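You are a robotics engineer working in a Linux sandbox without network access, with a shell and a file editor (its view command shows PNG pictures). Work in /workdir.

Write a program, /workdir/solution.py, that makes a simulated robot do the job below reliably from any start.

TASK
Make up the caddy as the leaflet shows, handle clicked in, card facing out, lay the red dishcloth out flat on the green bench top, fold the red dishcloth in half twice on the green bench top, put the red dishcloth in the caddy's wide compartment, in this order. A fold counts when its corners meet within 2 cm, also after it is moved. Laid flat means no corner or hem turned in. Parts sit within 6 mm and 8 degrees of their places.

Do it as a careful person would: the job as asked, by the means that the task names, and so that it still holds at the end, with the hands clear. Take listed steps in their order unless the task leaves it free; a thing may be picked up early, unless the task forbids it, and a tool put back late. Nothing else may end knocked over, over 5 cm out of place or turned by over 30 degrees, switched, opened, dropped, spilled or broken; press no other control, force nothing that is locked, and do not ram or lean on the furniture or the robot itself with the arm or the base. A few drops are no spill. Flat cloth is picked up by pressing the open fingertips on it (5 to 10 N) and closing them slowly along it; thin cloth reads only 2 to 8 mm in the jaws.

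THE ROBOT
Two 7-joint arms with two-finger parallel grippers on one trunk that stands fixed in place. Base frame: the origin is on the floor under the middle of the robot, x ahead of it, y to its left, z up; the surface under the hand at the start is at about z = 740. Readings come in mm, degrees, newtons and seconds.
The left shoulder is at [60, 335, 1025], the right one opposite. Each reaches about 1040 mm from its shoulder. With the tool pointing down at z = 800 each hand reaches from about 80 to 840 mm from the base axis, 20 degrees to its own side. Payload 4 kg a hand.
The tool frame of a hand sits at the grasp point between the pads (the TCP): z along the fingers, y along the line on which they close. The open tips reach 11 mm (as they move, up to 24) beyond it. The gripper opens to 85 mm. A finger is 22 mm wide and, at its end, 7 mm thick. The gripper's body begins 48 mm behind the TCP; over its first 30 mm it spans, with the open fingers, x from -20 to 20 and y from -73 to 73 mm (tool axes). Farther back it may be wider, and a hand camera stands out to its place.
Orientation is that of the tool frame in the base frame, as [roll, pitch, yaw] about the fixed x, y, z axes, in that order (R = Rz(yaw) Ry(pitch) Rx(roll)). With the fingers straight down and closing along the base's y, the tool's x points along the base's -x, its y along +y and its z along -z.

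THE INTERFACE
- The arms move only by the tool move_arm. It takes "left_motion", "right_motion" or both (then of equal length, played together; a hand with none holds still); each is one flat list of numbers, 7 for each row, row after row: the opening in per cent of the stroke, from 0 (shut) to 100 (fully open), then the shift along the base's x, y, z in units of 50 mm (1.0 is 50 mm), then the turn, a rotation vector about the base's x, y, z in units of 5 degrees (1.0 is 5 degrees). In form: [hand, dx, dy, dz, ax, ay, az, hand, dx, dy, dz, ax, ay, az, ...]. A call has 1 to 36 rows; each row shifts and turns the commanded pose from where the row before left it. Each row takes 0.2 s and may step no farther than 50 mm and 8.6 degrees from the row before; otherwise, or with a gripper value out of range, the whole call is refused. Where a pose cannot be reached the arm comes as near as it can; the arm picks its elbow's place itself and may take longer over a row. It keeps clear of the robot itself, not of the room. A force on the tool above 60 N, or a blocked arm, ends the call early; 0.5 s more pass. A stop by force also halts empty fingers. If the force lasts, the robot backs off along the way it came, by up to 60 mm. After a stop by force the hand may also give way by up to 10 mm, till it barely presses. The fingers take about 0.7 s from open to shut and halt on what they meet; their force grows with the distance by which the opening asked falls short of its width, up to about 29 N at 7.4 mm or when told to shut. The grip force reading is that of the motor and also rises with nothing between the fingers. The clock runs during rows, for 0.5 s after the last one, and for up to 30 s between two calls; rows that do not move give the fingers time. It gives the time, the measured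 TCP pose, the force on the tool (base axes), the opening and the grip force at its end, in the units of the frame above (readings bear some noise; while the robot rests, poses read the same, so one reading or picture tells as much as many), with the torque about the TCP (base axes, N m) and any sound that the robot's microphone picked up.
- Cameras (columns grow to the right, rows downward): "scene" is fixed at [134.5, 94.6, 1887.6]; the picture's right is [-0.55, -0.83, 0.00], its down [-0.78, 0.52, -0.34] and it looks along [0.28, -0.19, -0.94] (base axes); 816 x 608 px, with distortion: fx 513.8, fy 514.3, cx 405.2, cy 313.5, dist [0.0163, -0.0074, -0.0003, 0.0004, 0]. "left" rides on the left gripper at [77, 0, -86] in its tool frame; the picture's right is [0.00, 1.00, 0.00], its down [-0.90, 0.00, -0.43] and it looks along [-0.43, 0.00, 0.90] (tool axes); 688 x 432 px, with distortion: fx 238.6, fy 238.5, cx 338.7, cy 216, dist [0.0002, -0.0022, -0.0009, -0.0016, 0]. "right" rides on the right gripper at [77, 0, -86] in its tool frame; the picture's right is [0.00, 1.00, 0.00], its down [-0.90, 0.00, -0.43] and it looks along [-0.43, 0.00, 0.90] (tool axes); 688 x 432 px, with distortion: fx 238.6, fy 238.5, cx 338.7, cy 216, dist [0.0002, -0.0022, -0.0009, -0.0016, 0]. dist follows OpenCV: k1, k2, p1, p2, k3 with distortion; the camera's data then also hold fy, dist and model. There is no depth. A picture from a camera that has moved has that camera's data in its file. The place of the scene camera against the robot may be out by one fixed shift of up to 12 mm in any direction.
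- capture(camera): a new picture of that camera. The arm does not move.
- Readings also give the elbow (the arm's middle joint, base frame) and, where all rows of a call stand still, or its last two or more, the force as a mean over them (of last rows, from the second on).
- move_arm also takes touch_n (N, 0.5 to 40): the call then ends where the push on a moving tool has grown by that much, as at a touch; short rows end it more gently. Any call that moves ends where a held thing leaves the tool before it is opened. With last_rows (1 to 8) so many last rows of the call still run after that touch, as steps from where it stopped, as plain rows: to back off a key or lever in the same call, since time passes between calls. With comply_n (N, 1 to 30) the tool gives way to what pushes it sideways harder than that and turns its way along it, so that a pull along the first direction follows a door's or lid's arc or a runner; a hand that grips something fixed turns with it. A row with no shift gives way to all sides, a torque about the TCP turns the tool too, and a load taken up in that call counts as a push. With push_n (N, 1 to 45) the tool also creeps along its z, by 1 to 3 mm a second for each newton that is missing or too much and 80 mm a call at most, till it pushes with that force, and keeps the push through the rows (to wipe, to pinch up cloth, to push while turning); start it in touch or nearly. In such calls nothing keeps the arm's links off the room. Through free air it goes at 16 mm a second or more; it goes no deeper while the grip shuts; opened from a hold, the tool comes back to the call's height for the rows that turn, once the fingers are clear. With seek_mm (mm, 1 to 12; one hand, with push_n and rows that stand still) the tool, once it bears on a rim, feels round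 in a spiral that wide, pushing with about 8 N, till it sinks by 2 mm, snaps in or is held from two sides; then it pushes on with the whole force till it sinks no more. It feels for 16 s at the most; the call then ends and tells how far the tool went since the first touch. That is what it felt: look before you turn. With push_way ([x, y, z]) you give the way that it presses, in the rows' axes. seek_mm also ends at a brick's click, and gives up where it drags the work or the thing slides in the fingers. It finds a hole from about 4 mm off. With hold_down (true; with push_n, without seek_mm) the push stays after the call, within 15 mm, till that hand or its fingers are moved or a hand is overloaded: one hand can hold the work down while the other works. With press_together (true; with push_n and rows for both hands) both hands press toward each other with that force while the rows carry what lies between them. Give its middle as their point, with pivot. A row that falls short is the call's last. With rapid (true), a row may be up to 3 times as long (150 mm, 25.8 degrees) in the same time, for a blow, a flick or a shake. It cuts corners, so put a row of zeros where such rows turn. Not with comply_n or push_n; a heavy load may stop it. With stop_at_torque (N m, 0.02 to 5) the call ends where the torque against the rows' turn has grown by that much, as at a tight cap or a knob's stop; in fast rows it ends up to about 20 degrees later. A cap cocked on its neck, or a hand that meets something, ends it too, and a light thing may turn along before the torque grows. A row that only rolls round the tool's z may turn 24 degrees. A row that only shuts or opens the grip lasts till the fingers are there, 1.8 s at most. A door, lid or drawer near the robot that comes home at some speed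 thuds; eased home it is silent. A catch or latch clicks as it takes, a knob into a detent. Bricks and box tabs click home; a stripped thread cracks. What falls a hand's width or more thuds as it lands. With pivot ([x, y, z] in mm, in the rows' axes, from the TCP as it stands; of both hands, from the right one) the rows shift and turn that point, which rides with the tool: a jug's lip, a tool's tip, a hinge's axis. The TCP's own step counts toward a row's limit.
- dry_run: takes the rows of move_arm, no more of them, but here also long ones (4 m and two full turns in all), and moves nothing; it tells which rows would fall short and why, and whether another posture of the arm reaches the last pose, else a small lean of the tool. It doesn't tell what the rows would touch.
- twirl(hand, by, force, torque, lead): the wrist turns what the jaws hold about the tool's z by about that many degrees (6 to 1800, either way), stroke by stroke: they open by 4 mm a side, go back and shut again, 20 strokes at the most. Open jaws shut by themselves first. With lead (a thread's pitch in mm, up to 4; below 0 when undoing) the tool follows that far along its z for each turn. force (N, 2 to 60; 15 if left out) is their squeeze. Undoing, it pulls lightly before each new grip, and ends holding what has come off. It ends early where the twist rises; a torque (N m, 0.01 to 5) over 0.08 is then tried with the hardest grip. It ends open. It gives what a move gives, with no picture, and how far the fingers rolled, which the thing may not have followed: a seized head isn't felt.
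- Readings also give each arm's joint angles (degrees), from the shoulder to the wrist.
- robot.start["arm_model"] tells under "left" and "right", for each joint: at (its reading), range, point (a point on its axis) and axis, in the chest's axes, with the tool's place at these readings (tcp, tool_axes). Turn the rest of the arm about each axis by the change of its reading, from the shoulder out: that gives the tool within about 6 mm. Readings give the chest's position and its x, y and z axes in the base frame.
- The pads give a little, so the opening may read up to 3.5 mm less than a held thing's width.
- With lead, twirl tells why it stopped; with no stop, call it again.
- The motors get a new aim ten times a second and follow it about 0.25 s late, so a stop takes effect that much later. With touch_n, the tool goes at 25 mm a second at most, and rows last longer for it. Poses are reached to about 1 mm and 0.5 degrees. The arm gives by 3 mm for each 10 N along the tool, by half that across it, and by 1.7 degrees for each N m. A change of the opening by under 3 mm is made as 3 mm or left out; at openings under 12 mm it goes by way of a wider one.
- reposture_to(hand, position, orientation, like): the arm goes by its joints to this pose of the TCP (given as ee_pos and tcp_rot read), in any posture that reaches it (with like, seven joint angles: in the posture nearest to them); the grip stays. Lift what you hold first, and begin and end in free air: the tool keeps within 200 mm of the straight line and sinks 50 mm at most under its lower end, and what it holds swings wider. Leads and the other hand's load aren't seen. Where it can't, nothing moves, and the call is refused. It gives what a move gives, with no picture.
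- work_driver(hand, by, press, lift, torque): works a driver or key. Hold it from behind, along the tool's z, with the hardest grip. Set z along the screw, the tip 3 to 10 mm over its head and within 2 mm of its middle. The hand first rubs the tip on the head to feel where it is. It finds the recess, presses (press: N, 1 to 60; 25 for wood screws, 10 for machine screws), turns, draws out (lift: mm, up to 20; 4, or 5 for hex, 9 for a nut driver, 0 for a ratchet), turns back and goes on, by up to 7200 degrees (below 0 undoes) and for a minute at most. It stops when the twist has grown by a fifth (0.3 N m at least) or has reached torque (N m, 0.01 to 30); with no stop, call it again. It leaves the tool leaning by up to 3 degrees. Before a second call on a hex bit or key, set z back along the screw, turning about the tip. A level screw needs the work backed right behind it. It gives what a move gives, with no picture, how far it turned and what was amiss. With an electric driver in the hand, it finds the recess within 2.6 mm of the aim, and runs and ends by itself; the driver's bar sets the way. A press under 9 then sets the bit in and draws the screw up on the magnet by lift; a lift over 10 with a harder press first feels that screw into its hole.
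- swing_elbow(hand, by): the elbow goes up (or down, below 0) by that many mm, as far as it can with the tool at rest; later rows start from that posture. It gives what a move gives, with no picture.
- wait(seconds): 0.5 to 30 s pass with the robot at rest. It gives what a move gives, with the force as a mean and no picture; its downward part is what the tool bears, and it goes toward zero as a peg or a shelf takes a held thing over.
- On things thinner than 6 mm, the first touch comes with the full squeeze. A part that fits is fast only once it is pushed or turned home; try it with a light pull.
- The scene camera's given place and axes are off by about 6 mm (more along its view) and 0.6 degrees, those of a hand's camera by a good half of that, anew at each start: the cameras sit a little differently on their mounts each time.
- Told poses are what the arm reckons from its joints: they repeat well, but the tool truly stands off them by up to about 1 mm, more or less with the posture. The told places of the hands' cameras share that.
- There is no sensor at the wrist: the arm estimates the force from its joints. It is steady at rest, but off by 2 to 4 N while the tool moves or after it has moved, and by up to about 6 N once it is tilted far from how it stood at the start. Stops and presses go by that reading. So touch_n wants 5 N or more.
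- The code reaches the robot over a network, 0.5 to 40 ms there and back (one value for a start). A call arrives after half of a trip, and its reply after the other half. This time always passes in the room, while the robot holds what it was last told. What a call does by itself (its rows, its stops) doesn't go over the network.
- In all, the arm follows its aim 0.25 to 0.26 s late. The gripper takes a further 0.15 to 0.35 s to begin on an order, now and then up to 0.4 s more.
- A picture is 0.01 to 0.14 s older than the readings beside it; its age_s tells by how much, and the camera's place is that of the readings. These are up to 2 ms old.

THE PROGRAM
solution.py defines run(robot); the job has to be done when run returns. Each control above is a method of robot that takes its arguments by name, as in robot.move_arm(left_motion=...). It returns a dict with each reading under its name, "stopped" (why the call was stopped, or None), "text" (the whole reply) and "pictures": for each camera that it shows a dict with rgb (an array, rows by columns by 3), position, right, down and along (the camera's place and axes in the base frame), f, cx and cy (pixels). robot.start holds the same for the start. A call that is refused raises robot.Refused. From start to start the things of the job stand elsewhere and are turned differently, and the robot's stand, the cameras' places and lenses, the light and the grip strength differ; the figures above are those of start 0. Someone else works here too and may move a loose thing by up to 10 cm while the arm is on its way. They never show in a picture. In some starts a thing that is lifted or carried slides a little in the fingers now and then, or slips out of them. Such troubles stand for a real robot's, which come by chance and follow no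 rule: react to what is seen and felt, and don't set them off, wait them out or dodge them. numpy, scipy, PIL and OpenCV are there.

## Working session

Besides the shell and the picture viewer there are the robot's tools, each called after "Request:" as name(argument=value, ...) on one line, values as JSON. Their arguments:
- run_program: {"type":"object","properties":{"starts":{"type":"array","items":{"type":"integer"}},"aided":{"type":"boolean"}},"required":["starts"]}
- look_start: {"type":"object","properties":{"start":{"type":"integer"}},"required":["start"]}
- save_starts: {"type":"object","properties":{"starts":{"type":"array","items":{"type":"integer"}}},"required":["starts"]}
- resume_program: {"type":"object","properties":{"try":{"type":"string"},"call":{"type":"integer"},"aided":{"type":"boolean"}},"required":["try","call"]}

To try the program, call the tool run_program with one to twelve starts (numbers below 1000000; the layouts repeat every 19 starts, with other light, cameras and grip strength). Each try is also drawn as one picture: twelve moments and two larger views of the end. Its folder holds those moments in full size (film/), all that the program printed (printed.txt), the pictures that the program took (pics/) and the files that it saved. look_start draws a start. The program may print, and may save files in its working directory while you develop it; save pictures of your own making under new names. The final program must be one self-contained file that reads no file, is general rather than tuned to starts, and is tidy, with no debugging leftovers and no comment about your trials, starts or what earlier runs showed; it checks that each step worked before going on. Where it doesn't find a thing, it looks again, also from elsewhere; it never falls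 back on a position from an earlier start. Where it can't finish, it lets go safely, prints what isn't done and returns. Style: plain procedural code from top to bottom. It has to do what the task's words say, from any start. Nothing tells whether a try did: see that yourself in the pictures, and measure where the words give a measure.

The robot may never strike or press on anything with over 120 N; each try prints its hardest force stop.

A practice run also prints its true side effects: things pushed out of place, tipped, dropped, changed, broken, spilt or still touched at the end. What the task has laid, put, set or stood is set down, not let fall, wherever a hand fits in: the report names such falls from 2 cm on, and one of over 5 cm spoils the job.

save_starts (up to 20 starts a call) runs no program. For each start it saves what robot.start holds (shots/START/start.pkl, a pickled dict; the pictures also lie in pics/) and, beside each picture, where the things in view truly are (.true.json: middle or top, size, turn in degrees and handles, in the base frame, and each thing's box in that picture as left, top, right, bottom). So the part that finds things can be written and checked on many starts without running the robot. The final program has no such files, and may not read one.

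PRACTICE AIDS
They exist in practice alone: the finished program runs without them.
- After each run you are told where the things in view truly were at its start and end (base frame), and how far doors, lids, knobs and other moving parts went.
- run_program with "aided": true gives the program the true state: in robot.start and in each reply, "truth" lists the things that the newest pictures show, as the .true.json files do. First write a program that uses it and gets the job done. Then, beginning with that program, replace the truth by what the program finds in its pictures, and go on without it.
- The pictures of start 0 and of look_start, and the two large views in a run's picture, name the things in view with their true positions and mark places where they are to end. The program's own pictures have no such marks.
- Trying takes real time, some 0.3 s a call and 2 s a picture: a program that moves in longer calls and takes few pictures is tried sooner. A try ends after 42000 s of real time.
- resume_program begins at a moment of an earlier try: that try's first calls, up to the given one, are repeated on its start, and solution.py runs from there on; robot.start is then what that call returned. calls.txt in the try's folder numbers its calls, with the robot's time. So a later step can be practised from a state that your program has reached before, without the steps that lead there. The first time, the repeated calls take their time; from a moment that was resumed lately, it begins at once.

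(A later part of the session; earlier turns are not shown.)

```bash
cd /workdir; wc -l src/*.py; cat src/g_cloth.py
```

```text
   64 src/a_head.py
  257 src/b_motion.py
   54 src/c_camera.py
  226 src/d_see_parts.py
  289 src/e_assembly.py
  278 src/f_see_cloth.py
  513 src/g_cloth.py
 1681 total


# ---------------------------------------------------------------- handling the cloth

def view_cloth(hand="left", z=1045.0):
    """The cloth as a hand sees it from above; looks again where it is not wholly in the picture."""
    set_opening(hand, 85)
    rest(other(hand))
    for rise in (0, 20, 70, 70):
        cloth = see_cloth(look(hand, [*state["cloth"], BENCH_Z], z + rise, 180), state["cloth"])
        SHOW(cloth)  #D
        state["cloth"] = state["middle"] if cloth is None else (cloth["outline"].min(0) + cloth["outline"].max(0)) / 2
        if cloth is not None and (cloth["whole"] or rise == 70):
            return cloth
    raise Trouble("the dishcloth is not to be seen")


def slide_fingers(hands, opening, drift=None, **options):
    """Opens or shuts the fingers slowly; the hands drift by a level step or sway in their places."""
    count = max(1, int(abs(state["opening"][hands[0]] - opening) / 4))
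    plan = {}
    for hand in hands:
        sway = 0.75 * tool_axes(here(hand))[:2, 1]
        steps = [sway * (-1) ** i * (1 + (i > 0)) if drift is None else np.asarray(drift) / count for i in range(count)]
        plan[hand] = [row(hand, here(hand), shifted(here(hand), step), w)
                      for step, w in zip(steps, np.linspace(state["opening"][hand], opening, count + 1)[1:])]
        plan[hand] += [row(hand, here(hand), here(hand), opening)] * 2
        set_opening(hand, opening)
        state["holds"].pop(hand, None)
    while plan[hands[0]]:
        stopped = play(plan, **options)["stopped"] or ""
        done = int(stopped.split()[3]) if stopped.startswith("stopped in row") and "left the tool" in stopped else count + 2
        plan = {hand: rows[done:] for hand, rows in plan.items()}


def touch_pose(hand, place, yaw, lean=(0.0, 0.0)):
    """The pose that sets both fingertips on a place; far off or close by, the tool leans across its closing line."""
    p = pose(place, BENCH_Z + TIP, yaw, lean)
    way = heading(yaw) * np.sign(heading(yaw) @ (p[:2] - SHOULDER[hand][:2]))
    for _ in range(22):
        p[4:] += way * (1 if stretch_of(hand, p) > 705 else -1 if cramped(hand, p) else 0)
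    return shifted(p, -18 * tool_axes(p)[:2, 2])


def is_clear(place, along):
    """Whether open fingers that close along a way at a place stand clear of the caddy and the tray."""
    reach = 14 + 30 * abs(along[1])
    return state["caddy"][1] + 135 + reach < place[1] < state["tray edge"] - reach


def approach(spots):
    """Paths that bring hands to just over their poses, from their own sides, and an idle hand out of the way."""
    paths = {}
    for hand in HANDS:
        up = within_reach(hand, at_height(here(hand), max(here(hand)[2], 930)))
        if hand in spots:
            p = spots[hand]
            aside = shifted(at_height(p, 950), 110 * SIDE_OF[hand] * LEFTWARD)
            paths[hand] = [up, within_reach(hand, aside), within_reach(hand, at_height(p, 870)), shifted(p, dz=24)]
        elif hand not in state["holds"]:
            paths[hand] = [up] + [rest_pose(hand)] * 3
    return paths


def press_on(spots, opening, press):
    """Sets the open fingertips down on the cloth and presses."""
    move_both({h: [shifted(p, dz=4 - (opening - 42) / 4.5)] for h, p in spots.items()}, speed=25, touch_n=10)
    play({h: [row(h, here(h), here(h))] * 3 for h in spots}, push_n=press)


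def come_over(spots, opening):
    for hand in spots:
        set_opening(hand, opening)
    if any(cramped(h, p) for h, p in spots.items()) or not can_follow(approach(spots)):
        raise Setback("the arms do not reach that part of the dishcloth")
    move_both(approach(spots))


def pinch(spots, opening=42.0, press=7.0, drift=None):
    """Presses the fingertips on the cloth, closes them along it and lifts a little; a hand that misses tries again."""
    come_over(spots, opening)
    for extra in (0, 1, 2):
        if extra:
            grip(list(spots), opening + 6 * extra)
        press_on(spots, opening + 6 * extra, press + extra)
        slide_fingers(list(spots), 0, drift, push_n=press + extra)
        print("pinch", [(h, here(h), width(h)) for h in spots]); TC()  #D
        move_both({h: [shifted(here(h), dz=22)] for h in spots}, speed=60)
        print("   lifted", [width(h) for h in spots])  #D
        state["holds"].update({h: 0.5 for h in spots if width(h) > 1.6})
        spots = {h: p for h, p in spots.items() if h not in state["holds"]}
        if not spots:
            return
    raise Slipped("the fingers get no hold of the dishcloth")


def pinch_doubled(spots, way):
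    """Takes both layers of doubled cloth by its middle line; the way leads across that line from the pale hem.

    The far hand pinches near the closed edge, where the layers cannot part, and lifts them into a tent for the near hand.
    """
    far, near = spots["left"], shifted(spots["right"], dz=35)
    pinch({"left": touch_pose("left", far[:2] + 18 * tool_axes(far)[:2, 2], far[3], 0.4 * far[4:])}, 68, 6)
    move("left", shifted(far, dz=45), speed=60)
    come_over({"right": near}, 66)
    for _ in range(4):
        move("right", near, speed=50)
        offset = ridge_offset(take("right"), here("right"), way)
        near = shifted(near, 1.4 * offset)
        move("right", near, speed=50)
        take("right"); TC()  #D
        slide_fingers(["right"], 0)
        print("tent", offset, width("left"), width("right"))  #D
        if 3.2 < width("right") < 8:
            state["holds"]["right"] = 0.5
            return
        near = shifted(near, dz=-8 * (width("right") < 8))
        grip("right", 50)
    raise Slipped("the fingers get no hold of both layers of the dishcloth")


def release(hands, opening=32.0):
    """Opens the fingers just over the bench so that the pinched lip falls forward, and draws them out from under it."""
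    opening_paths, leaving_paths = {}, {}
    for hand in hands:
        set_opening(hand, opening)
        state["holds"].pop(hand, None)
        slope = max(0, -tool_axes(here(hand))[0, 2])
        opening_paths[hand] = [shifted(here(hand), d * AHEAD, d - 2 + 2 * d * slope) for d in (2, 4, 6)]
        clear = shifted(opening_paths[hand][-1], (5 + 45 * slope) * AHEAD, 50 * (1 - slope))
        leaving_paths[hand] = [within_reach(hand, clear), within_reach(hand, pose(clear, 930, clear[3], clear[4:] * [0, 1]))]
    move_both(opening_paths, speed=18)
    move_both(leaving_paths, speed=150)


def spread(way):
    """Undoes both pinches on the bench: the rear fingers hold the cloth while the front ones draw the ridge flat."""
    play({h: [row(h, here(h), here(h))] * 7 for h in HANDS}, push_n=8)
    slide_fingers(HANDS, 50, 25 * way, push_n=9)
    move_both({h: [shifted(here(h), 18 * way)] for h in HANDS}, speed=30, push_n=6)
    move_both({h: [shifted(here(h), dz=100)] for h in HANDS}, speed=150)


def put_cloth_down():
    """Lowers whatever the hands still hold of the cloth onto the free part of the bench, and lets go."""
    holding = [hand for hand in HANDS if hand in state["holds"]]
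    state["holds"].clear()
    for hand in HANDS:
        if hand not in holding:
            set_opening(hand, 60)
            withdraw(hand)
    if holding:
        middle = np.mean([here(hand)[:2] for hand in holding], 0)
        shift = state["middle"] + [50, 0] - middle
        over = {h: at_height(shifted(here(h), shift), max(here(h)[2], 900)) for h in holding}
        with suppress(Setback):
            move_both({h: [within_reach(h, p), within_reach(h, at_height(p, 790))] for h, p in over.items()})
            release(holding, 50)
        state["cloth"] = state["middle"]
    for hand in holding:
        set_opening(hand, 60)
        withdraw(hand)


# ---------------------------------------------------------------- carrying the cloth in both hands

def toe_in(span, yaws):
    """How far the fingers of two hands lean together when close; most where a camera lies between them."""
    return 0 if span >= 180 else 5 if span >= 150 or yaws["left"] - yaws["right"] > 90 else max(11, (148 - span) / 3.5)


def abreast(middle, span, z, yaws, lean=0.0, line=LEFTWARD):
    """Poses of both hands a span apart along a line, with their fingers leaning ahead."""
    return {hand: within_reach(hand, pose(middle + side * span / 2 * line, z, yaws[hand],
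                                          lean * AHEAD - side * toe_in(span, yaws) * line))
            for hand, side in SIDE_OF.items()}


def as_paths(stations):
    return {hand: [station[hand] for station in stations] for hand in HANDS}


def hand_span():
    return np.linalg.norm((here("left") - here("right"))[:2])


def lane():
    """How far to the left the cloth is laid down."""
    return np.clip(0, state["middle"][1] - 70, state["middle"][1] + 70)


def lifting(holds, yaws, top):
    """The stations on which two hands lift the cloth and turn to stand abreast over the middle of the lane."""
    middle, line = (holds["left"] + holds["right"])[:2] / 2, (holds["left"] - holds["right"])[:2]
    return [abreast(middle + share * ([state["middle"][0], lane()] - middle), np.linalg.norm(line), 860 + share * (top - 860),
                    {hand: holds[hand][3] + share * (yaws[hand] - holds[hand][3]) for hand in HANDS},
                    line=heading(angle_of(line) + share * wrap(90 - angle_of(line))))
            for share in np.linspace(0, 1, 4)]


def laying(path, span, yaws):
    """The stations along a path, each of whose points is a way behind the front edge, y, a height and a lean."""
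    return [abreast(np.array([state["front"] + x, y]), span, z, yaws, lean) for x, y, z, lean in path]


def drawing_in(length, y, end, lean=-45.0):
    """The path on which doubled cloth is drawn in over the bench's front edge, so that no hem lands on its tip.

    The fingers point back along the cloth, since a bend at their tips shifts the layers against each other.
    """
    low = BENCH_Z + 15 + TIP * heading(lean)[0]
    return [(-32, y, 795 + length, 0), (-30, y, 722 + length, -8), (32, y, 688 + length, 0.8 * lean),
            (145, y, low + 7, lean), (end, y, low, lean)]


def spreading_out(way, top, end=272):
    """The path on which cloth is laid down by its hem; going ahead, it is drawn in over the bench's front edge."""
    if way[0] > 0:
        path = (-32, top, 0), (-32, 955, 0), (70, 872, 5), (200, 810, 15), (end - 10, 803, 20), (end, 790, 20), (end, 767, 0)
    else:
        path = (355, 1008, 0), (295, 975, 0), (98, 805, -20), (88, 790, -20), (88, 767, 0)
    return [(x, lane(), z, lean) for x, z, lean in path]


def plan_carry(places, turns, path, lean=0.0):
    """The poses at which to pinch two places and the yaws at which to lay them down along a path, if the arms can."""
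    line = places["left"] - places["right"]
    span = np.linalg.norm(line)
    for left_yaw, right_yaw in ((270, 90), (270, 270), (90, 90), (90, 270))[:3 + (span > 225)]:
        yaws, spots = {"left": left_yaw, "right": right_yaw}, {}
        for hand, side in SIDE_OF.items():
            wanted, easy = yaws[hand] + turns[hand], easy_yaw(hand, places[hand])
            yaw = np.clip(wanted, easy - 158, easy + 158)
            toe = side * toe_in(span, yaws) * unit(line)
            p = touch_pose(hand, places[hand], yaw, lean * left_of(-unit(line)) - toe)
            if abs(yaw - wanted) < 15 and not cramped(hand, p):
                spots[hand] = p
        if len(spots) == 2:
            coming, going = approach(spots), as_paths(lifting(spots, yaws, path[0][2]) + laying(path, span, yaws))
            if can_follow({hand: coming[hand] + going[hand] for hand in HANDS}):
                return spots, yaws
    return None


def plan_across(right, left, insets, path, lean=0.0):
    """The plan for carrying the cloth by a line across it, pinched so far in from the line's ends."""
    along = unit(left - right)
    places = {"right": right + insets[0] * along, "left": left - insets[1] * along}
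    return plan_carry(places, dict.fromkeys(HANDS, wrap(angle_of(along) - 90)), path, lean)


def carry(yaws, path, longest=0.0):
    """Lets the cloth hang from both hands, draws it taut up to a longest span, and lays it down along a path."""
    top = path[0][2]
    move_both(as_paths(lifting({hand: here(hand) for hand in HANDS}, yaws, top)), speed=180)
    span = longest or hand_span() - 2
    if longest > hand_span() + 12:
        taut = abreast(np.array([state["middle"][0], lane()]), longest, top, yaws)
        if move_both(as_paths([taut]), speed=25, touch_n=7)["stopped"]:
            span = hand_span() - 8
        print("stretch", longest, hand_span(), force("left"), force("right"))  #D
    stations = laying(path, span, yaws)
    move_both(as_paths(stations[:1]), speed=180)
    print("hangs", [(here(h), width(h)) for h in HANDS]); TC()  #D
    move_both(as_paths(stations[1:]), speed=140)
    print("laid", [(here(h), width(h)) for h in HANDS]); TC()  #D


# ---------------------------------------------------------------- laying the cloth out

def lay_by_hem(cloth, last_way):
    """Takes the best hem, other than the one held last, near both its ends and lays the cloth out; gives the way."""
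    choices = [(hem["worth"] + 25 * way[0] - 10 * (hem["into"] @ way) + 60 * min(0, hem["into"] @ last_way), hem, way)
               for hem in hems_of(cloth) for way in (AHEAD, -AHEAD)
               if hem["into"] @ way < 0.45 and all(is_clear(p["place"], p["into"]) for p in hem["pinches"])]
    for worth, hem, way in sorted(choices, key=lambda choice: -choice[0]):
        print("hem", [(p["place"], p["corner"]) for p in hem["pinches"]], "len %d worth %d" % (hem["length"], worth), way)  #D
        pinches = dict(zip(HANDS, hem["pinches"][::-int(way[0])]))
        path = spreading_out(way, 1020 if hem["length"] > SIDE - 45 else 1080)
        plan = plan_carry({hand: pinches[hand]["place"] for hand in HANDS},
                          {hand: wrap(angle_of(pinches[hand]["into"]) - angle_of(-way)) for hand in HANDS}, path)
        if plan:
            pinch(plan[0])
            carry(plan[1], path, hem["length"] + 2)
            spread(way)
            return way
    return None


def trail(cloth, place, along, opening):
    """Lets the cloth hang by a place and draws it to one side, so that its lowest corner trails; gives the hand."""
    hand = "left" if place[1] > 0 else "right"
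    way = SIDE_OF[hand] * LEFTWARD
    turn = angle_of(-way) - angle_of(tip_of(cloth, place - cloth["middle"])["inward"])
    start, end = state["middle"] - 160 * way, state["middle"] + 215 * way
    yaw, last = min(((y, y + turn + k) for y in angle_of(along) + 90 + np.arange(-540, 541, 180) for k in (-360, 0, 360)),
                    key=lambda yaws: abs(yaws[1] - yaws[0]) + abs(yaws[1] - 180 - 90 * SIDE_OF[hand]) / 2 + 100 * sum(
                        twist_of(hand, pose(xy, 0, y)) for xy, y in ((place, yaws[0]), (start, yaws[1]), (end, yaws[1]))))
    print("trail", hand, place, yaw, last)  #D
    pinch({hand: touch_pose(hand, place, yaw)}, opening)
    travel(hand, shifted(here(hand), dz=200), pose(start, 1165, last))
    TC()  #D
    travel(hand, pose(state["middle"] + 80 * way, 960, last), pose(end, 860, last), speed=180)
    return hand


def open_out(cloth, place, along, opening=42.0):
    """Trails the cloth from one hand, takes it near its tail with the other, and lays it down stretched between them.

    Where the tail is too short for that, the cloth is left lying with its tail drawn out.
    """
    hand = trail(cloth, place, along, opening)
    free, way = other(hand), SIDE_OF[hand] * LEFTWARD
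    set_opening(free, 85)
    tail = state["middle"] - 60 * way
    cloth = see_cloth(look(free, [*tail, BENCH_Z], 970, 180), tail)
    SHOW(cloth)  #D
    if cloth is None:
        raise Slipped("the dishcloth is not where it was drawn to")
    held = here(hand)[:3] + TIP * tool_axes(here(hand))[:, 2]
    beside = [c for c in cloth["corners"] if 235 < np.linalg.norm(held - [*c["tip"], BENCH_Z]) < SIDE and free_hem(cloth, c)[0] > 60]
    if beside:
        place, along = place_by_corner(cloth, beside[0])
    else:
        place, along = place_by_tail(cloth, tip_of(cloth, -way)["tip"])
    if np.linalg.norm(place - held[:2]) < 170 or not is_clear(place, along):
        print("no trail")  #D
        travel(hand, at_height(shifted(here(hand), -20 * way), 790))
        return release([hand], 50)
    print("second", len(beside), place, along, np.linalg.norm(held - [*place, BENCH_Z]))  #D
    pinch({free: touch_pose(free, place, nearest_yaw(free, place, angle_of(along) + 90, near=180 + 90 * SIDE_OF[free]))})
    turn = wrap(90 - angle_of(here("left") - here("right")))
    yaws = {h: np.clip(here(h)[3] + turn, 180 - 55 * side - 150, 180 - 55 * side + 150) for h, side in SIDE_OF.items()}
    carry(yaws, spreading_out(AHEAD, 1100, 295), min(np.linalg.norm(held - [*place, BENCH_Z]) + 10, 320))
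    release(HANDS, 50)


def turn_over(cloth):
    """Lays the cloth on its other face, with a deep flap on top that falls open when it is next lifted."""
    middle, way, size = rectangle_of(cloth, AHEAD)
    line = middle - (size[0] / 2 - 95) * way
    ticks = section(cloth, line, left_of(way))[0]
    path = drawing_in(170, lane(), 260)
    plan = plan_across(line + ticks[0] * left_of(way), line + ticks[-1] * left_of(way), (16, 16), path)
    if plan:
        print("turn over")  #D
        pinch(plan[0])
        carry(plan[1], path)
        release(HANDS)


def clear_places(cloth):
    """The places by the cloth's corners that a hand is free to pinch, or else one on the side towards the free bench."""
    places = [place_by_corner(cloth, corner) for corner in cloth["corners"] + [tip_of(cloth)]]
    return [p for p in places if is_clear(*p)] or [place_by_corner(cloth, tip_of(cloth, state["middle"] - cloth["middle"]))]


def lay_out_flat():
    """Works on the cloth until it is seen to lie flat; gives that view. A narrow pinch takes one layer of several."""
    way, best, stale = np.zeros(2), 0.0, 0
    for _ in range(ROUNDS):
        cloth = view_cloth()
        if lies_flat(cloth):
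            return cloth
        share = cloth["area"] / SIDE ** 2
        best, stale = (share, 0) if share > best + 0.03 else (best, stale + 1)
        try:
            if is_pack(cloth) and stale % 3 < 2 and is_clear(*place_on_top(cloth)):
                print("unfold")  #D
                way = AHEAD
                open_out(cloth, *place_on_top(cloth), opening=34)
            elif stale > 2 and share > 0.85:
                way, best = AHEAD, 0.0
                turn_over(cloth)
            else:
                way = None if stale > 2 else lay_by_hem(cloth, way)
                if way is None:
                    way, best = AHEAD, 0.0 if stale > 2 else best
                    places = clear_places(cloth)
                    open_out(cloth, *places[stale % len(places)])
            state["cloth"] = np.array([state["middle"][0] + 10, lane()])
        except Setback as setback:
            print("SETBACK", setback)  #D
            way = np.zeros(2)
            put_cloth_down()
    raise Trouble("the dishcloth does not come to lie flat")


# ---------------------------------------------------------------- folding and stowing

def check_folded(cloth, breadth, leeway):
    """Makes sure that the cloth is a rectangle of half its length and this breadth, with no layer jutting out."""
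    size = rectangle_of(cloth, AHEAD)[2]
    print("FOLDED", size, "%.2f" % (cloth["area"] / (SIDE / 2 * breadth)), "jut %.1f" % jut_of(cloth)); TC()  #D
    if max(jut_of(cloth), size[0] - SIDE / 2 - 3, size[1] - breadth - 7) > leeway or cloth["area"] < 0.43 * SIDE * breadth:
        raise Setback("the dishcloth's corners do not meet")
    return cloth


def fold(yaws, path):
    """Lays cloth that is held by its middle line down in half, with the fold ahead; gives the view of it."""
    take("right")  #D
    carry(yaws, path)
    release(HANDS)
    state["cloth"] = np.array([state["front"] + path[-1][0] - 60, path[-1][1]])
    return view_cloth(z=1000)


def plan_fold(cloth, way, insets, path):
    plan = plan_across(*fold_line(cloth, way), insets, path)
    if not plan:
        raise Setback("the arms do not reach the dishcloth's middle line")
    return plan


def fold_first(cloth):
    path = drawing_in(117, lane(), max(195, 480 - state["front"]))
    spots, yaws = plan_fold(cloth, AHEAD, (16, 16), path)
    pinch(spots)
    return check_folded(fold(yaws, path), SIDE, 18)


def fold_second(cloth, leeway):
    path = drawing_in(105, 30, max(180, 440 - state["front"]), -32)
    spots, yaws = plan_fold(cloth, -LEFTWARD, (23, 46), path)
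    middle, way, _ = rectangle_of(cloth, LEFTWARD)
    pinch_doubled(spots, from_pale_hem(cloth, middle + 25 * left_of(way), way))
    return check_folded(fold(yaws, path), SIDE / 2, leeway)


def stow(cloth):
    """Draws the caddy up to the folded cloth, takes the cloth by its fold and draws it in over the caddy's rim.

    The near fingers stay on the flat of the cloth while the far ones push all its layers up against them.
    """
    rest("left")
    bring_caddy(np.array([state["front"] + 165, cloth["outline"][:, 1].min() - 200, -180]), BY_POCKET, state["caddy"][:2])
    cloth = check_folded(view_cloth(z=1000), SIDE / 2, 22)
    middle, way, _ = rectangle_of(cloth, AHEAD)
    lip = middle + (section(cloth, middle, way)[0][-1] - 20) * way
    ticks = section(cloth, lip - 20 * way, left_of(way))[0]
    x, y = on(state["caddy"], (155, 0)) - [state["front"], 0]
    path = [(x - 35, lane(), 925, 0), (x - 35, y, 925, 0), (x - 35, y, 868, 0), (x + 15, y, 832, 0), (x + 65, y, 787, 0), (x + 132, y, 778, 0)]
    plan = plan_across(lip + ticks[0] * left_of(way), lip + ticks[-1] * left_of(way), (20, 20), path, -5)
    if not plan:
        raise Setback("the arms do not reach the dishcloth's fold")
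    pinch(plan[0], opening=72, press=6, drift=-35 * way)
    carry(plan[1], path)
    release(HANDS)
    state["cloth"] = on(state["caddy"], (60, 0))
    cloth = check_folded(view_cloth("right", 980), SIDE / 2, 18)
    if np.abs(cloth["outline"] - on(state["caddy"], (50, 0))).max() > 112:
        raise Setback("the dishcloth does not lie within the wide compartment")


def clear_caddy():
    """Takes the cloth out of the caddy, if it lies there, and stands the caddy aside."""
    cloth = view_cloth("right")
    middle = on(state["caddy"], (60, 0))
    places = np.argwhere(cv2.erode(cloth["mask"], disc(25)))[:, ::-1] + cloth["origin"]
    distances = np.linalg.norm(places - middle, axis=1)
    if np.any(distances < 55):
        pinch({"right": shifted(touch_pose("right", places[distances.argmin()], 180), dz=10)}, 36)
        travel("right", at_height(here("right"), 1170))
        put_cloth_down()
    park_caddy()


def fold_and_stow_cloth():
    """Lays the cloth out, folds it twice and stows it; where a step goes wrong, begins anew with laying it out."""
    stowing = False
    for attempt in range(ATTEMPTS):
        try:
            if stowing:
                clear_caddy()
            stowing = False
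            state["step"] = 1
            cloth = lay_out_flat()
            print("FLAT"); TC()  #D
            state["step"] = 2
            cloth = fold_second(fold_first(cloth), 15 + attempt)
            state["step"], stowing = 3, True
            return stow(cloth)
        except Setback as setback:
            print("SETBACK", setback)  #D
            put_cloth_down()
    raise Trouble("the dishcloth does not stay folded")


# ---------------------------------------------------------------- the job

def let_go_safely():
    """Sets down whatever is held and takes the hands clear, as far as the arms allow."""
    try:
        if state["step"] == 0 and "left" in state["holds"]:
            set_back(*state["taken"])
        put_cloth_down()
    except (Trouble, state["robot"].Refused):
        grip(HANDS, 85)


def run(robot):
    state.clear()
    state.update(robot=robot, step=0, holds={}, mount={hand: np.zeros(6) for hand in HANDS},
                 opening={hand: 85.0 for hand in HANDS})
    note(robot.start)
    try:
        make_up_caddy()
        fold_and_stow_cloth()
        print("Done: the caddy is made up and the folded dishcloth lies in its wide compartment.")
    except (Trouble, robot.Refused) as trouble:
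        let_go_safely()
        print(f"Stopped, as {trouble}. Not done: {'; '.join(STEPS[state['step']:])}.")
```

```bash
cd /workdir; cat src/f_see_cloth.py; cat dev/e37.py; cat dev/e39.py; cat dev/lim.py; cat dev/e29.py
```

```text
# ---------------------------------------------------------------- seeing the cloth

def disc(radius):
    return cv2.getStructuringElement(cv2.MORPH_ELLIPSE, (2 * radius + 1, 2 * radius + 1))


def cloth_colours(picture):
    """Each pixel's redness against the bench, and whether it belongs to the cloth."""
    rgb = cv2.GaussianBlur(picture["rgb"].astype(np.float32), (0, 0), 0.7) + 4
    redness = np.log(rgb[..., 0] / rgb[..., 1])
    blueness = np.log(rgb[..., 2] / rgb[..., 1])
    bench = (redness < -0.03) & (redness > -0.4) & (rgb[..., 1] > 60)
    bench_red, bench_blue = (np.median(c[bench]) if bench.any() else 0.0 for c in (redness, blueness))
    redness, blueness = redness - bench_red, blueness - bench_blue
    red = (redness > 0.6) & (blueness > -0.2 * redness + 0.02) & (rgb[..., 0] > 50)
    red = cv2.morphologyEx(red.astype(np.uint8), cv2.MORPH_OPEN, disc(1))
    pale = (redness > 0.18) & (blueness > -0.06 - 0.3 * redness) & (rgb[..., 0] > 60)
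    mask = (red > 0) | (pale & (cv2.dilate(red, disc(14)) > 0))
    return redness, mask.astype(np.float32)


def see_cloth(picture, middle, z=BENCH_Z + 2, half=320):
    """The cloth from above: its outline, its whole red checks and those of its own corners that lie clear."""
    redness, mask = (plan_view(picture, image, middle, half, z) for image in cloth_colours(picture))
    mask = cv2.morphologyEx((mask > 0.5).astype(np.uint8), cv2.MORPH_CLOSE, disc(6))
    found = cv2.findContours(cv2.morphologyEx(mask, cv2.MORPH_OPEN, disc(1)), cv2.RETR_EXTERNAL, cv2.CHAIN_APPROX_NONE)[0]
    if not found or max(map(cv2.contourArea, found)) < 2500:
        return None
    contour = max(found, key=cv2.contourArea)
    mask = cv2.fillPoly(np.zeros_like(mask), [contour], 1)
    origin = np.asarray(middle[:2], float) - half
    cloth = {"outline": contour[::-1, 0] + origin, "mask": mask, "redness": redness, "origin": origin,
             "area": float(mask.sum()), "middle": np.argwhere(mask).mean(0)[::-1] + origin}
    red = (redness > np.mean(np.percentile(redness[mask > 0], [15, 70]))) & (mask > 0)
    red = cv2.morphologyEx(red.astype(np.uint8), cv2.MORPH_OPEN, disc(2))
    quads = [quad_of(c[:, 0] + origin) for c in cv2.findContours(red, cv2.RETR_EXTERNAL, cv2.CHAIN_APPROX_NONE)[0]]
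    cloth["checks"] = [quad for quad in quads if quad is not None]
    corners = [corner for quad in cloth["checks"] for corner in own_corners(cloth, quad)]
    cloth["corners"] = sorted((c for c in corners if c["flaw"] < 13 and in_view(picture, c["tip"] - 10 * c["inward"])),
                              key=lambda corner: corner["flaw"])
    cloth["whole"] = in_view(picture, cloth["middle"] + 1.06 * (cloth["outline"] - cloth["middle"]))
    cloth["all corners"] = corners  #D
    return cloth


def in_view(picture, points):
    points = np.atleast_2d(points)
    column, line = project(picture, np.column_stack([points, np.full(len(points), BENCH_Z)])).T
    return bool(np.all((np.abs(column - picture["cx"]) < 325) & (line > 4) & (line < picture["free rows"] + 4)))


def fit_line(points):
    middle = points.mean(0)
    return middle, np.linalg.svd(points - middle, full_matrices=False)[2][0]


def crossing(line, other_line):
    (a, way_a), (b, way_b) = line, other_line
    return a + way_a * np.linalg.lstsq(np.stack([way_a, -way_b], 1), b - a, rcond=None)[0][0]


def quad_of(points):
    """The four corners of a red patch, anticlockwise, if it is a whole check."""
    middle, size, turn = cv2.minAreaRect(points.astype(np.float32))
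    if min(size) < 0.7 * CHECK or max(size) > 1.35 * CHECK:
        return None
    bearing = np.degrees(np.arctan2(*(points - middle).T[::-1]))
    sides = [points[np.abs(wrap(bearing - turn - 90 * k)) < 33] for k in range(4)]
    if min(map(len, sides)) < 5:
        return None
    lines = [fit_line(side) for side in sides]
    quad = np.array([crossing(lines[k - 1], lines[k]) for k in range(4)])
    stray = [abs(cv2.pointPolygonTest(quad.astype(np.float32), tuple(p), True)) for p in points[::4]]
    return quad if np.mean(stray) < 1.3 else None


def read_at(cloth, name, points):
    """The values of one of the cloth's maps at places on the bench."""
    at = np.clip(np.round(points - cloth["origin"]).astype(int), 0, len(cloth[name]) - 1)
    return cloth[name][at[..., 1], at[..., 0]]


def own_corners(cloth, quad):
    """The corners of a check at which the cloth ends on two sides, just as the weave's pattern does."""
    beyond = np.arange(0.5, 24)
    ends = []
    for k in range(4):
        a, b = quad[k - 1], quad[k]
        outward = unit(a + b - quad[k - 2] - quad[k - 3])
        cover = read_at(cloth, "mask", np.linspace(a, b, 12)[1:-1, None] + beyond[:, None] * outward)
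        ends.append(min(((cover != (beyond < hem + 1)).sum(1).mean(), hem) for hem in (1.0, STRIPE)))
    corners = []
    for k in range(4):
        (miss_a, hem_a), (miss_b, hem_b) = ends[k], ends[(k + 1) % 4]
        edges = [quad[k - 1] - quad[k], quad[(k + 1) % 4] - quad[k]]
        ways = [unit(edge) for edge in edges]
        flaw = miss_a + miss_b + 12 * abs(ways[0] @ ways[1]) + sum(abs(np.linalg.norm(e) - CHECK) for e in edges) / 2
        if max(miss_a, miss_b) < 5:
            corners.append({"tip": quad[k] - hem_b * ways[0] - hem_a * ways[1], "ways": ways, "flaw": flaw,
                            "inward": unit(ways[0] + ways[1]), "pale": [hem_a == STRIPE, hem_b == STRIPE]})
    return corners


def tip_of(cloth, way=None):
    """The outline's outermost point, along a way if one is given, and the way from it into the cloth."""
    offsets = cloth["outline"] - cloth["middle"]
    tip = cloth["outline"][np.argmax(np.linalg.norm(offsets, axis=1) if way is None else offsets @ way)]
    points = np.argwhere(cloth["mask"])[:, ::-1] + cloth["origin"] - tip
    return {"tip": tip, "inward": unit(points[np.linalg.norm(points, axis=1) < 70].mean(0))}


def free_hem(cloth, corner):
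    """Of the two hems at a corner the one that lies free farther: that length, its way, and the way into the cloth."""
    hems = []
    for way, into in (corner["ways"], corner["ways"][::-1]):
        line = corner["tip"] + np.arange(20, 140)[:, None] * way
        free = read_at(cloth, "mask", line + 8 * into) > read_at(cloth, "mask", line - 8 * into)
        hems.append((20 + np.argmin(np.append(free, False)), way, into))
    return max(hems, key=lambda hem: hem[0])


def border_of(cloth):
    """The outline at every millimetre: its points, their ways along, and how well these agree with the weave."""
    points = gaussian_filter(cloth["outline"], (2, 0), mode="wrap")
    travelled = np.cumsum(np.linalg.norm(points - np.roll(points, 1, 0), axis=1))
    points = np.stack([np.interp(np.arange(travelled[-1]), travelled, axis) for axis in points.T], 1)
    ways = np.array([unit(step) for step in np.roll(points, -14, 0) - np.roll(points, 14, 0)])
    along_y, along_x = np.gradient(cv2.GaussianBlur(cloth["redness"], (0, 0), 1.5))
    slope = (along_x + 1j * along_y) * cv2.erode(cloth["mask"], disc(6))
    cloth["weave"] = gaussian_filter(slope ** 4 / (np.abs(slope) ** 2 + 1e-9), 12) / (gaussian_filter(np.abs(slope) ** 2, 12) + 1e-9)
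    weave = read_at(cloth, "weave", points + 18 * left_of(ways.T).T)
    return points, ways, (weave / (ways @ [1, 1j]) ** 4).real


def hems_of(cloth):
    """The long, smooth pieces of the outline that run with the weave, each with a pinch near either end."""
    points, ways, agreement = border_of(cloth)
    bend = 1 - np.sum(np.roll(ways, 14, 0) * np.roll(ways, -14, 0), 1)
    bend = gaussian_filter(bend, 3, mode="wrap")
    breaks = np.flatnonzero((bend > 0.42) & (bend > np.roll(bend, 1)) & (bend >= np.roll(bend, -1)))
    hems = []
    for first, last in zip(breaks, np.roll(breaks, -1)):
        piece = (first + np.arange((last - first - 1) % len(points) + 2)) % len(points)
        gains = np.where(np.minimum(np.arange(len(piece)), np.arange(len(piece))[::-1]) < 16, 0.2, agreement[piece] - 0.05)
        total = np.cumsum(gains)
        end = np.argmax(total - np.minimum.accumulate(total))
        piece = piece[np.argmin(total[:end + 1]):end + 1]
        if not 150 < len(piece) < 1.15 * SIDE or agreement[piece].mean() < 0.25:
            continue
        pinches = [pinch_by_hem(cloth, points[piece[::sign]], sign) for sign in (1, -1)]
        if None not in pinches and np.linalg.norm(pinches[0]["place"] - pinches[1]["place"]) > 112:
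            hems.append({"pinches": pinches, "into": left_of(unit(points[piece[-1]] - points[piece[0]])),
                         "length": min(len(piece) + 8, SIDE) - sum(pinch["inset"] for pinch in pinches),
                         "worth": len(piece) * (0.6 + 0.5 * agreement[piece].mean()) + 35 * sum(p["corner"] for p in pinches)})
    return hems


def pinch_by_hem(cloth, run, sign):
    """The first place along a piece of outline where both fingers stand on the cloth and leave a flap outside."""
    for corner in cloth["corners"]:
        if np.linalg.norm(corner["tip"] - run[0]) < 22:
            into, along = sorted(corner["ways"], key=lambda way: way @ (run[60] - run[10]))
            into = unit(into + sign * left_of(unit(run[80] - run[10])))
            return {"place": corner["tip"] + 15 * along + 39 * into, "into": into, "inset": 15, "corner": True}
    for inset in range(15, 70, 3):
        along = unit(run[inset + 45] - run[max(inset - 15, 12)])
        into = sign * left_of(along)
        soles = run[inset] + np.arange(14, 68)[:, None, None] * into + np.array([-12, 0, 12])[:, None] * along
        if read_at(cloth, "mask", soles).all():
            return {"place": run[inset] + 39 * into, "into": into, "inset": inset, "corner": False}
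    return None


def place_by_corner(cloth, corner):
    """A place to pinch near a corner, and the way along which the fingers close there."""
    _, along, into = free_hem(cloth, corner) if "ways" in corner else (0, corner["inward"], np.zeros(2))
    return corner["tip"] + 39 * along + 15 * into, along


def place_on_top(cloth):
    """A place on the flat top of folded cloth, towards its near right corner, and the way of the weave there."""
    quad = min(cloth["checks"], key=np.sum)
    inward = cloth["middle"] - quad.mean(0)
    along = max((unit(side) for side in quad - np.roll(quad, 1, 0)), key=lambda way: way @ (inward + 30 * AHEAD))
    return quad.mean(0) + 22 * along, along


def place_by_tail(cloth, tip):
    """A place at the outline a hand's breadth from a tip, on the side that looks most like a hem, and the way along."""
    points, ways, agreement = border_of(cloth)
    sides = [(np.argmin(np.linalg.norm(points - tip, axis=1)) + sign * np.arange(50, 111)) % len(points) for sign in (1, -1)]
    k = max(sides, key=lambda side: agreement[side].mean() + ways[side[8]] @ ways[side[-8]])[30]
    return points[k] + 15 * left_of(ways[k]), ways[k]


def lies_flat(cloth):
    """Whether all checks show whole and all four corners lie clear, a side's length from each other."""
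    tips = np.array([corner["tip"] for corner in cloth["corners"]]).reshape(-1, 2)
    sides = [np.linalg.norm(a - b) for k, a in enumerate(tips) for b in tips[:k]]
    errors = [np.abs(np.linalg.norm(quad - np.roll(quad, 1, 0), axis=1) - CHECK).max() for quad in cloth["checks"]]
    print("flat?", np.sort(sides), len(errors), max(errors, default=0)); TC()  #D
    return len(tips) == 4 and min(sides) > SIDE - 14 and len(errors) == 36 and max(errors) < 9


def rectangle_of(cloth, towards):
    """The rectangle round the cloth: its middle, its axis nearest to a way, its length along and across that."""
    middle, size, turn = cv2.minAreaRect(cloth["outline"].astype(np.float32))
    quarters = int(round(wrap(angle_of(towards) - turn) / 90))
    return np.array(middle), heading(turn + 90 * quarters), np.roll(size, quarters)


def is_pack(cloth):
    """Whether the cloth lies folded small, rather than crumpled or spread."""
    return len(cloth["checks"]) > 4 and 0.84 * rectangle_of(cloth, AHEAD)[2].prod() < cloth["area"] < 0.34 * SIDE ** 2


def section(cloth, point, way):
    """The cloth along a line: the distances from the point at which it lies, and its redness there."""
    ticks = np.arange(-220, 221)
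    band = point + ticks[:, None, None] * way + np.arange(-7, 8)[:, None] * left_of(way)
    inside = np.flatnonzero(read_at(cloth, "mask", band).mean(1) > 0.5)
    if len(inside) < 60:
        raise Setback("the dishcloth does not lie as expected")
    span = slice(inside[0], inside[-1] + 1)
    return ticks[span], read_at(cloth, "redness", band).mean(1)[span]


def from_pale_hem(cloth, point, way):
    """The way along a line across the cloth, or its opposite, whichever leads away from the pale hem."""
    redness = section(cloth, point, way)[1]
    return way if redness[3:9].mean() < redness[-9:-3].mean() else -way


def half_way(cloth, point, way):
    """The weave's middle on a line across the cloth; the fourth stripe from the pale hem begins there."""
    way = from_pale_hem(cloth, point, way)
    ticks, redness = section(cloth, point, way)
    near = np.abs(ticks - ticks.mean() - STRIPE / 2) < 22
    paleness = np.clip((redness[near].max() + redness[near].min()) / 2 - redness[near], 0, None)
    return point + way * (np.average(ticks[near], weights=paleness) - STRIPE / 2)


def ridge_offset(picture, p, way):
    """The step from the jaws at a pose to the weave's middle on the ridge between them; the way leads from the pale hem."""
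    ticks = np.arange(-27.0, 28)
    points = p[:3] + np.arange(-6, 18, 2)[:, None, None] * tool_axes(p)[:, 0] + ticks[:, None] * np.append(way, 0)
    pixels = project(picture, points).astype(np.float32)
    redness = np.percentile(cv2.remap(cloth_colours(picture)[0], pixels[..., 0], pixels[..., 1], cv2.INTER_LINEAR), 60, 0)
    fall = np.convolve(redness, [-1] * 7 + [0] + [1] * 7, "valid")
    return way * ticks[7:-7][np.argmax(fall * np.exp(-(ticks[7:-7] / 25) ** 2))]


def fold_line(cloth, way):
    """The two ends, right and left, of the line on which the cloth folds in half along a way."""
    middle, way, size = rectangle_of(cloth, way)
    right, left = (half_way(cloth, middle + side * (size[1] / 2 - 28) * left_of(way), way) for side in (-1, 1))
    ticks, _ = section(cloth, (right + left) / 2, unit(left - right))
    return [(right + left) / 2 + end * unit(left - right) for end in (ticks[0] + 1, ticks[-1] - 1)]


def jut_of(cloth):
    """How far the lower layers reach out beyond the top one at the near right corner, going by the top one's stripes."""
    middle, way, _ = rectangle_of(cloth, AHEAD)
    ways = np.array([way, left_of(way)])
    offsets = (cloth["outline"] - middle) @ ways.T
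    corner = middle + offsets[(offsets < 0).all(1)].min(0) @ ways
    ticks = np.arange(85)[:, None]
    patch = read_at(cloth, "redness", corner + ticks[:, None] * ways[0] + ticks * ways[1])
    juts = []
    for lines in (patch[:, 15:65], patch[15:65].T):
        redness = gaussian_filter(np.median(lines, 1), 3)
        stripe = 36 + redness[36:].argmin()
        pale_hem = stripe > 50 and redness[stripe - 47] < (redness[stripe] + redness[stripe - 24]) / 2
        juts.append(max(0, stripe - CHECK - STRIPE / 2 - pale_hem * STRIPE))
    print("juts", juts)  #D
    return np.hypot(*juts)
def dev_main(robot):
    restore(robot)
    cloth = view_cloth(z=1000); TC()
    a, b = fold_line(cloth, -LEFTWARD)
    turn = wrap(angle_of(b - a), 180)
    hand = "left"
    pinch({hand: touch_pose(hand, b + INSET * unit(a - b) + SHIFT * LEFTWARD, 180 + turn)}, OPEN, 6)
    take("left")
    travel(hand, at_height(here(hand), 920), speed=120); TC()
    path = drawing_in(105, 25 + 72 - INSET, max(180, 440 - state["front"]))
    st = [within_reach(hand, pose((state["front"] + x, y), z, 270, lean * AHEAD)) for x, y, z, lean in path]
    travel(hand, pose(here(hand), 920, 270)); TC()
    move(hand, st[0], speed=180); TC()
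    move(hand, *st[1:], speed=140); TC(); print(width(hand))
    release([hand]); TC()
    state["cloth"] = np.array([state["front"] + path[-1][0] - 60, path[-1][1]])
    check_folded(view_cloth(z=1000), SIDE / 2, 30)
OPEN, INSET, SHIFT = 70, 38, 2.0
def dev_main(robot):
    global fold_line
    restore(robot)
    inner = fold_line
    def fold_line(c, w): return [p + SHIFT * LEFTWARD for p in inner(c, w)]
    cloth = view_cloth(z=1000); TC()
    stow(fold_second(cloth, 30))
SHIFT = 3.0
ATTEMPTS = 3; ROUNDS = 12
def dev_main(robot):
    global fold_and_stow_cloth
    inner = fold_and_stow_cloth
    def fold_and_stow_cloth():
        print("STATE", {k: state[k] for k in ("front", "middle", "tray edge", "caddy", "mount", "tray", "right end")})
        print("PARTS", {n: TRUE(n) for n in PARTS})
        inner()
    real_run(robot)
    print("PARTS", {n: TRUE(n) for n in PARTS})
```

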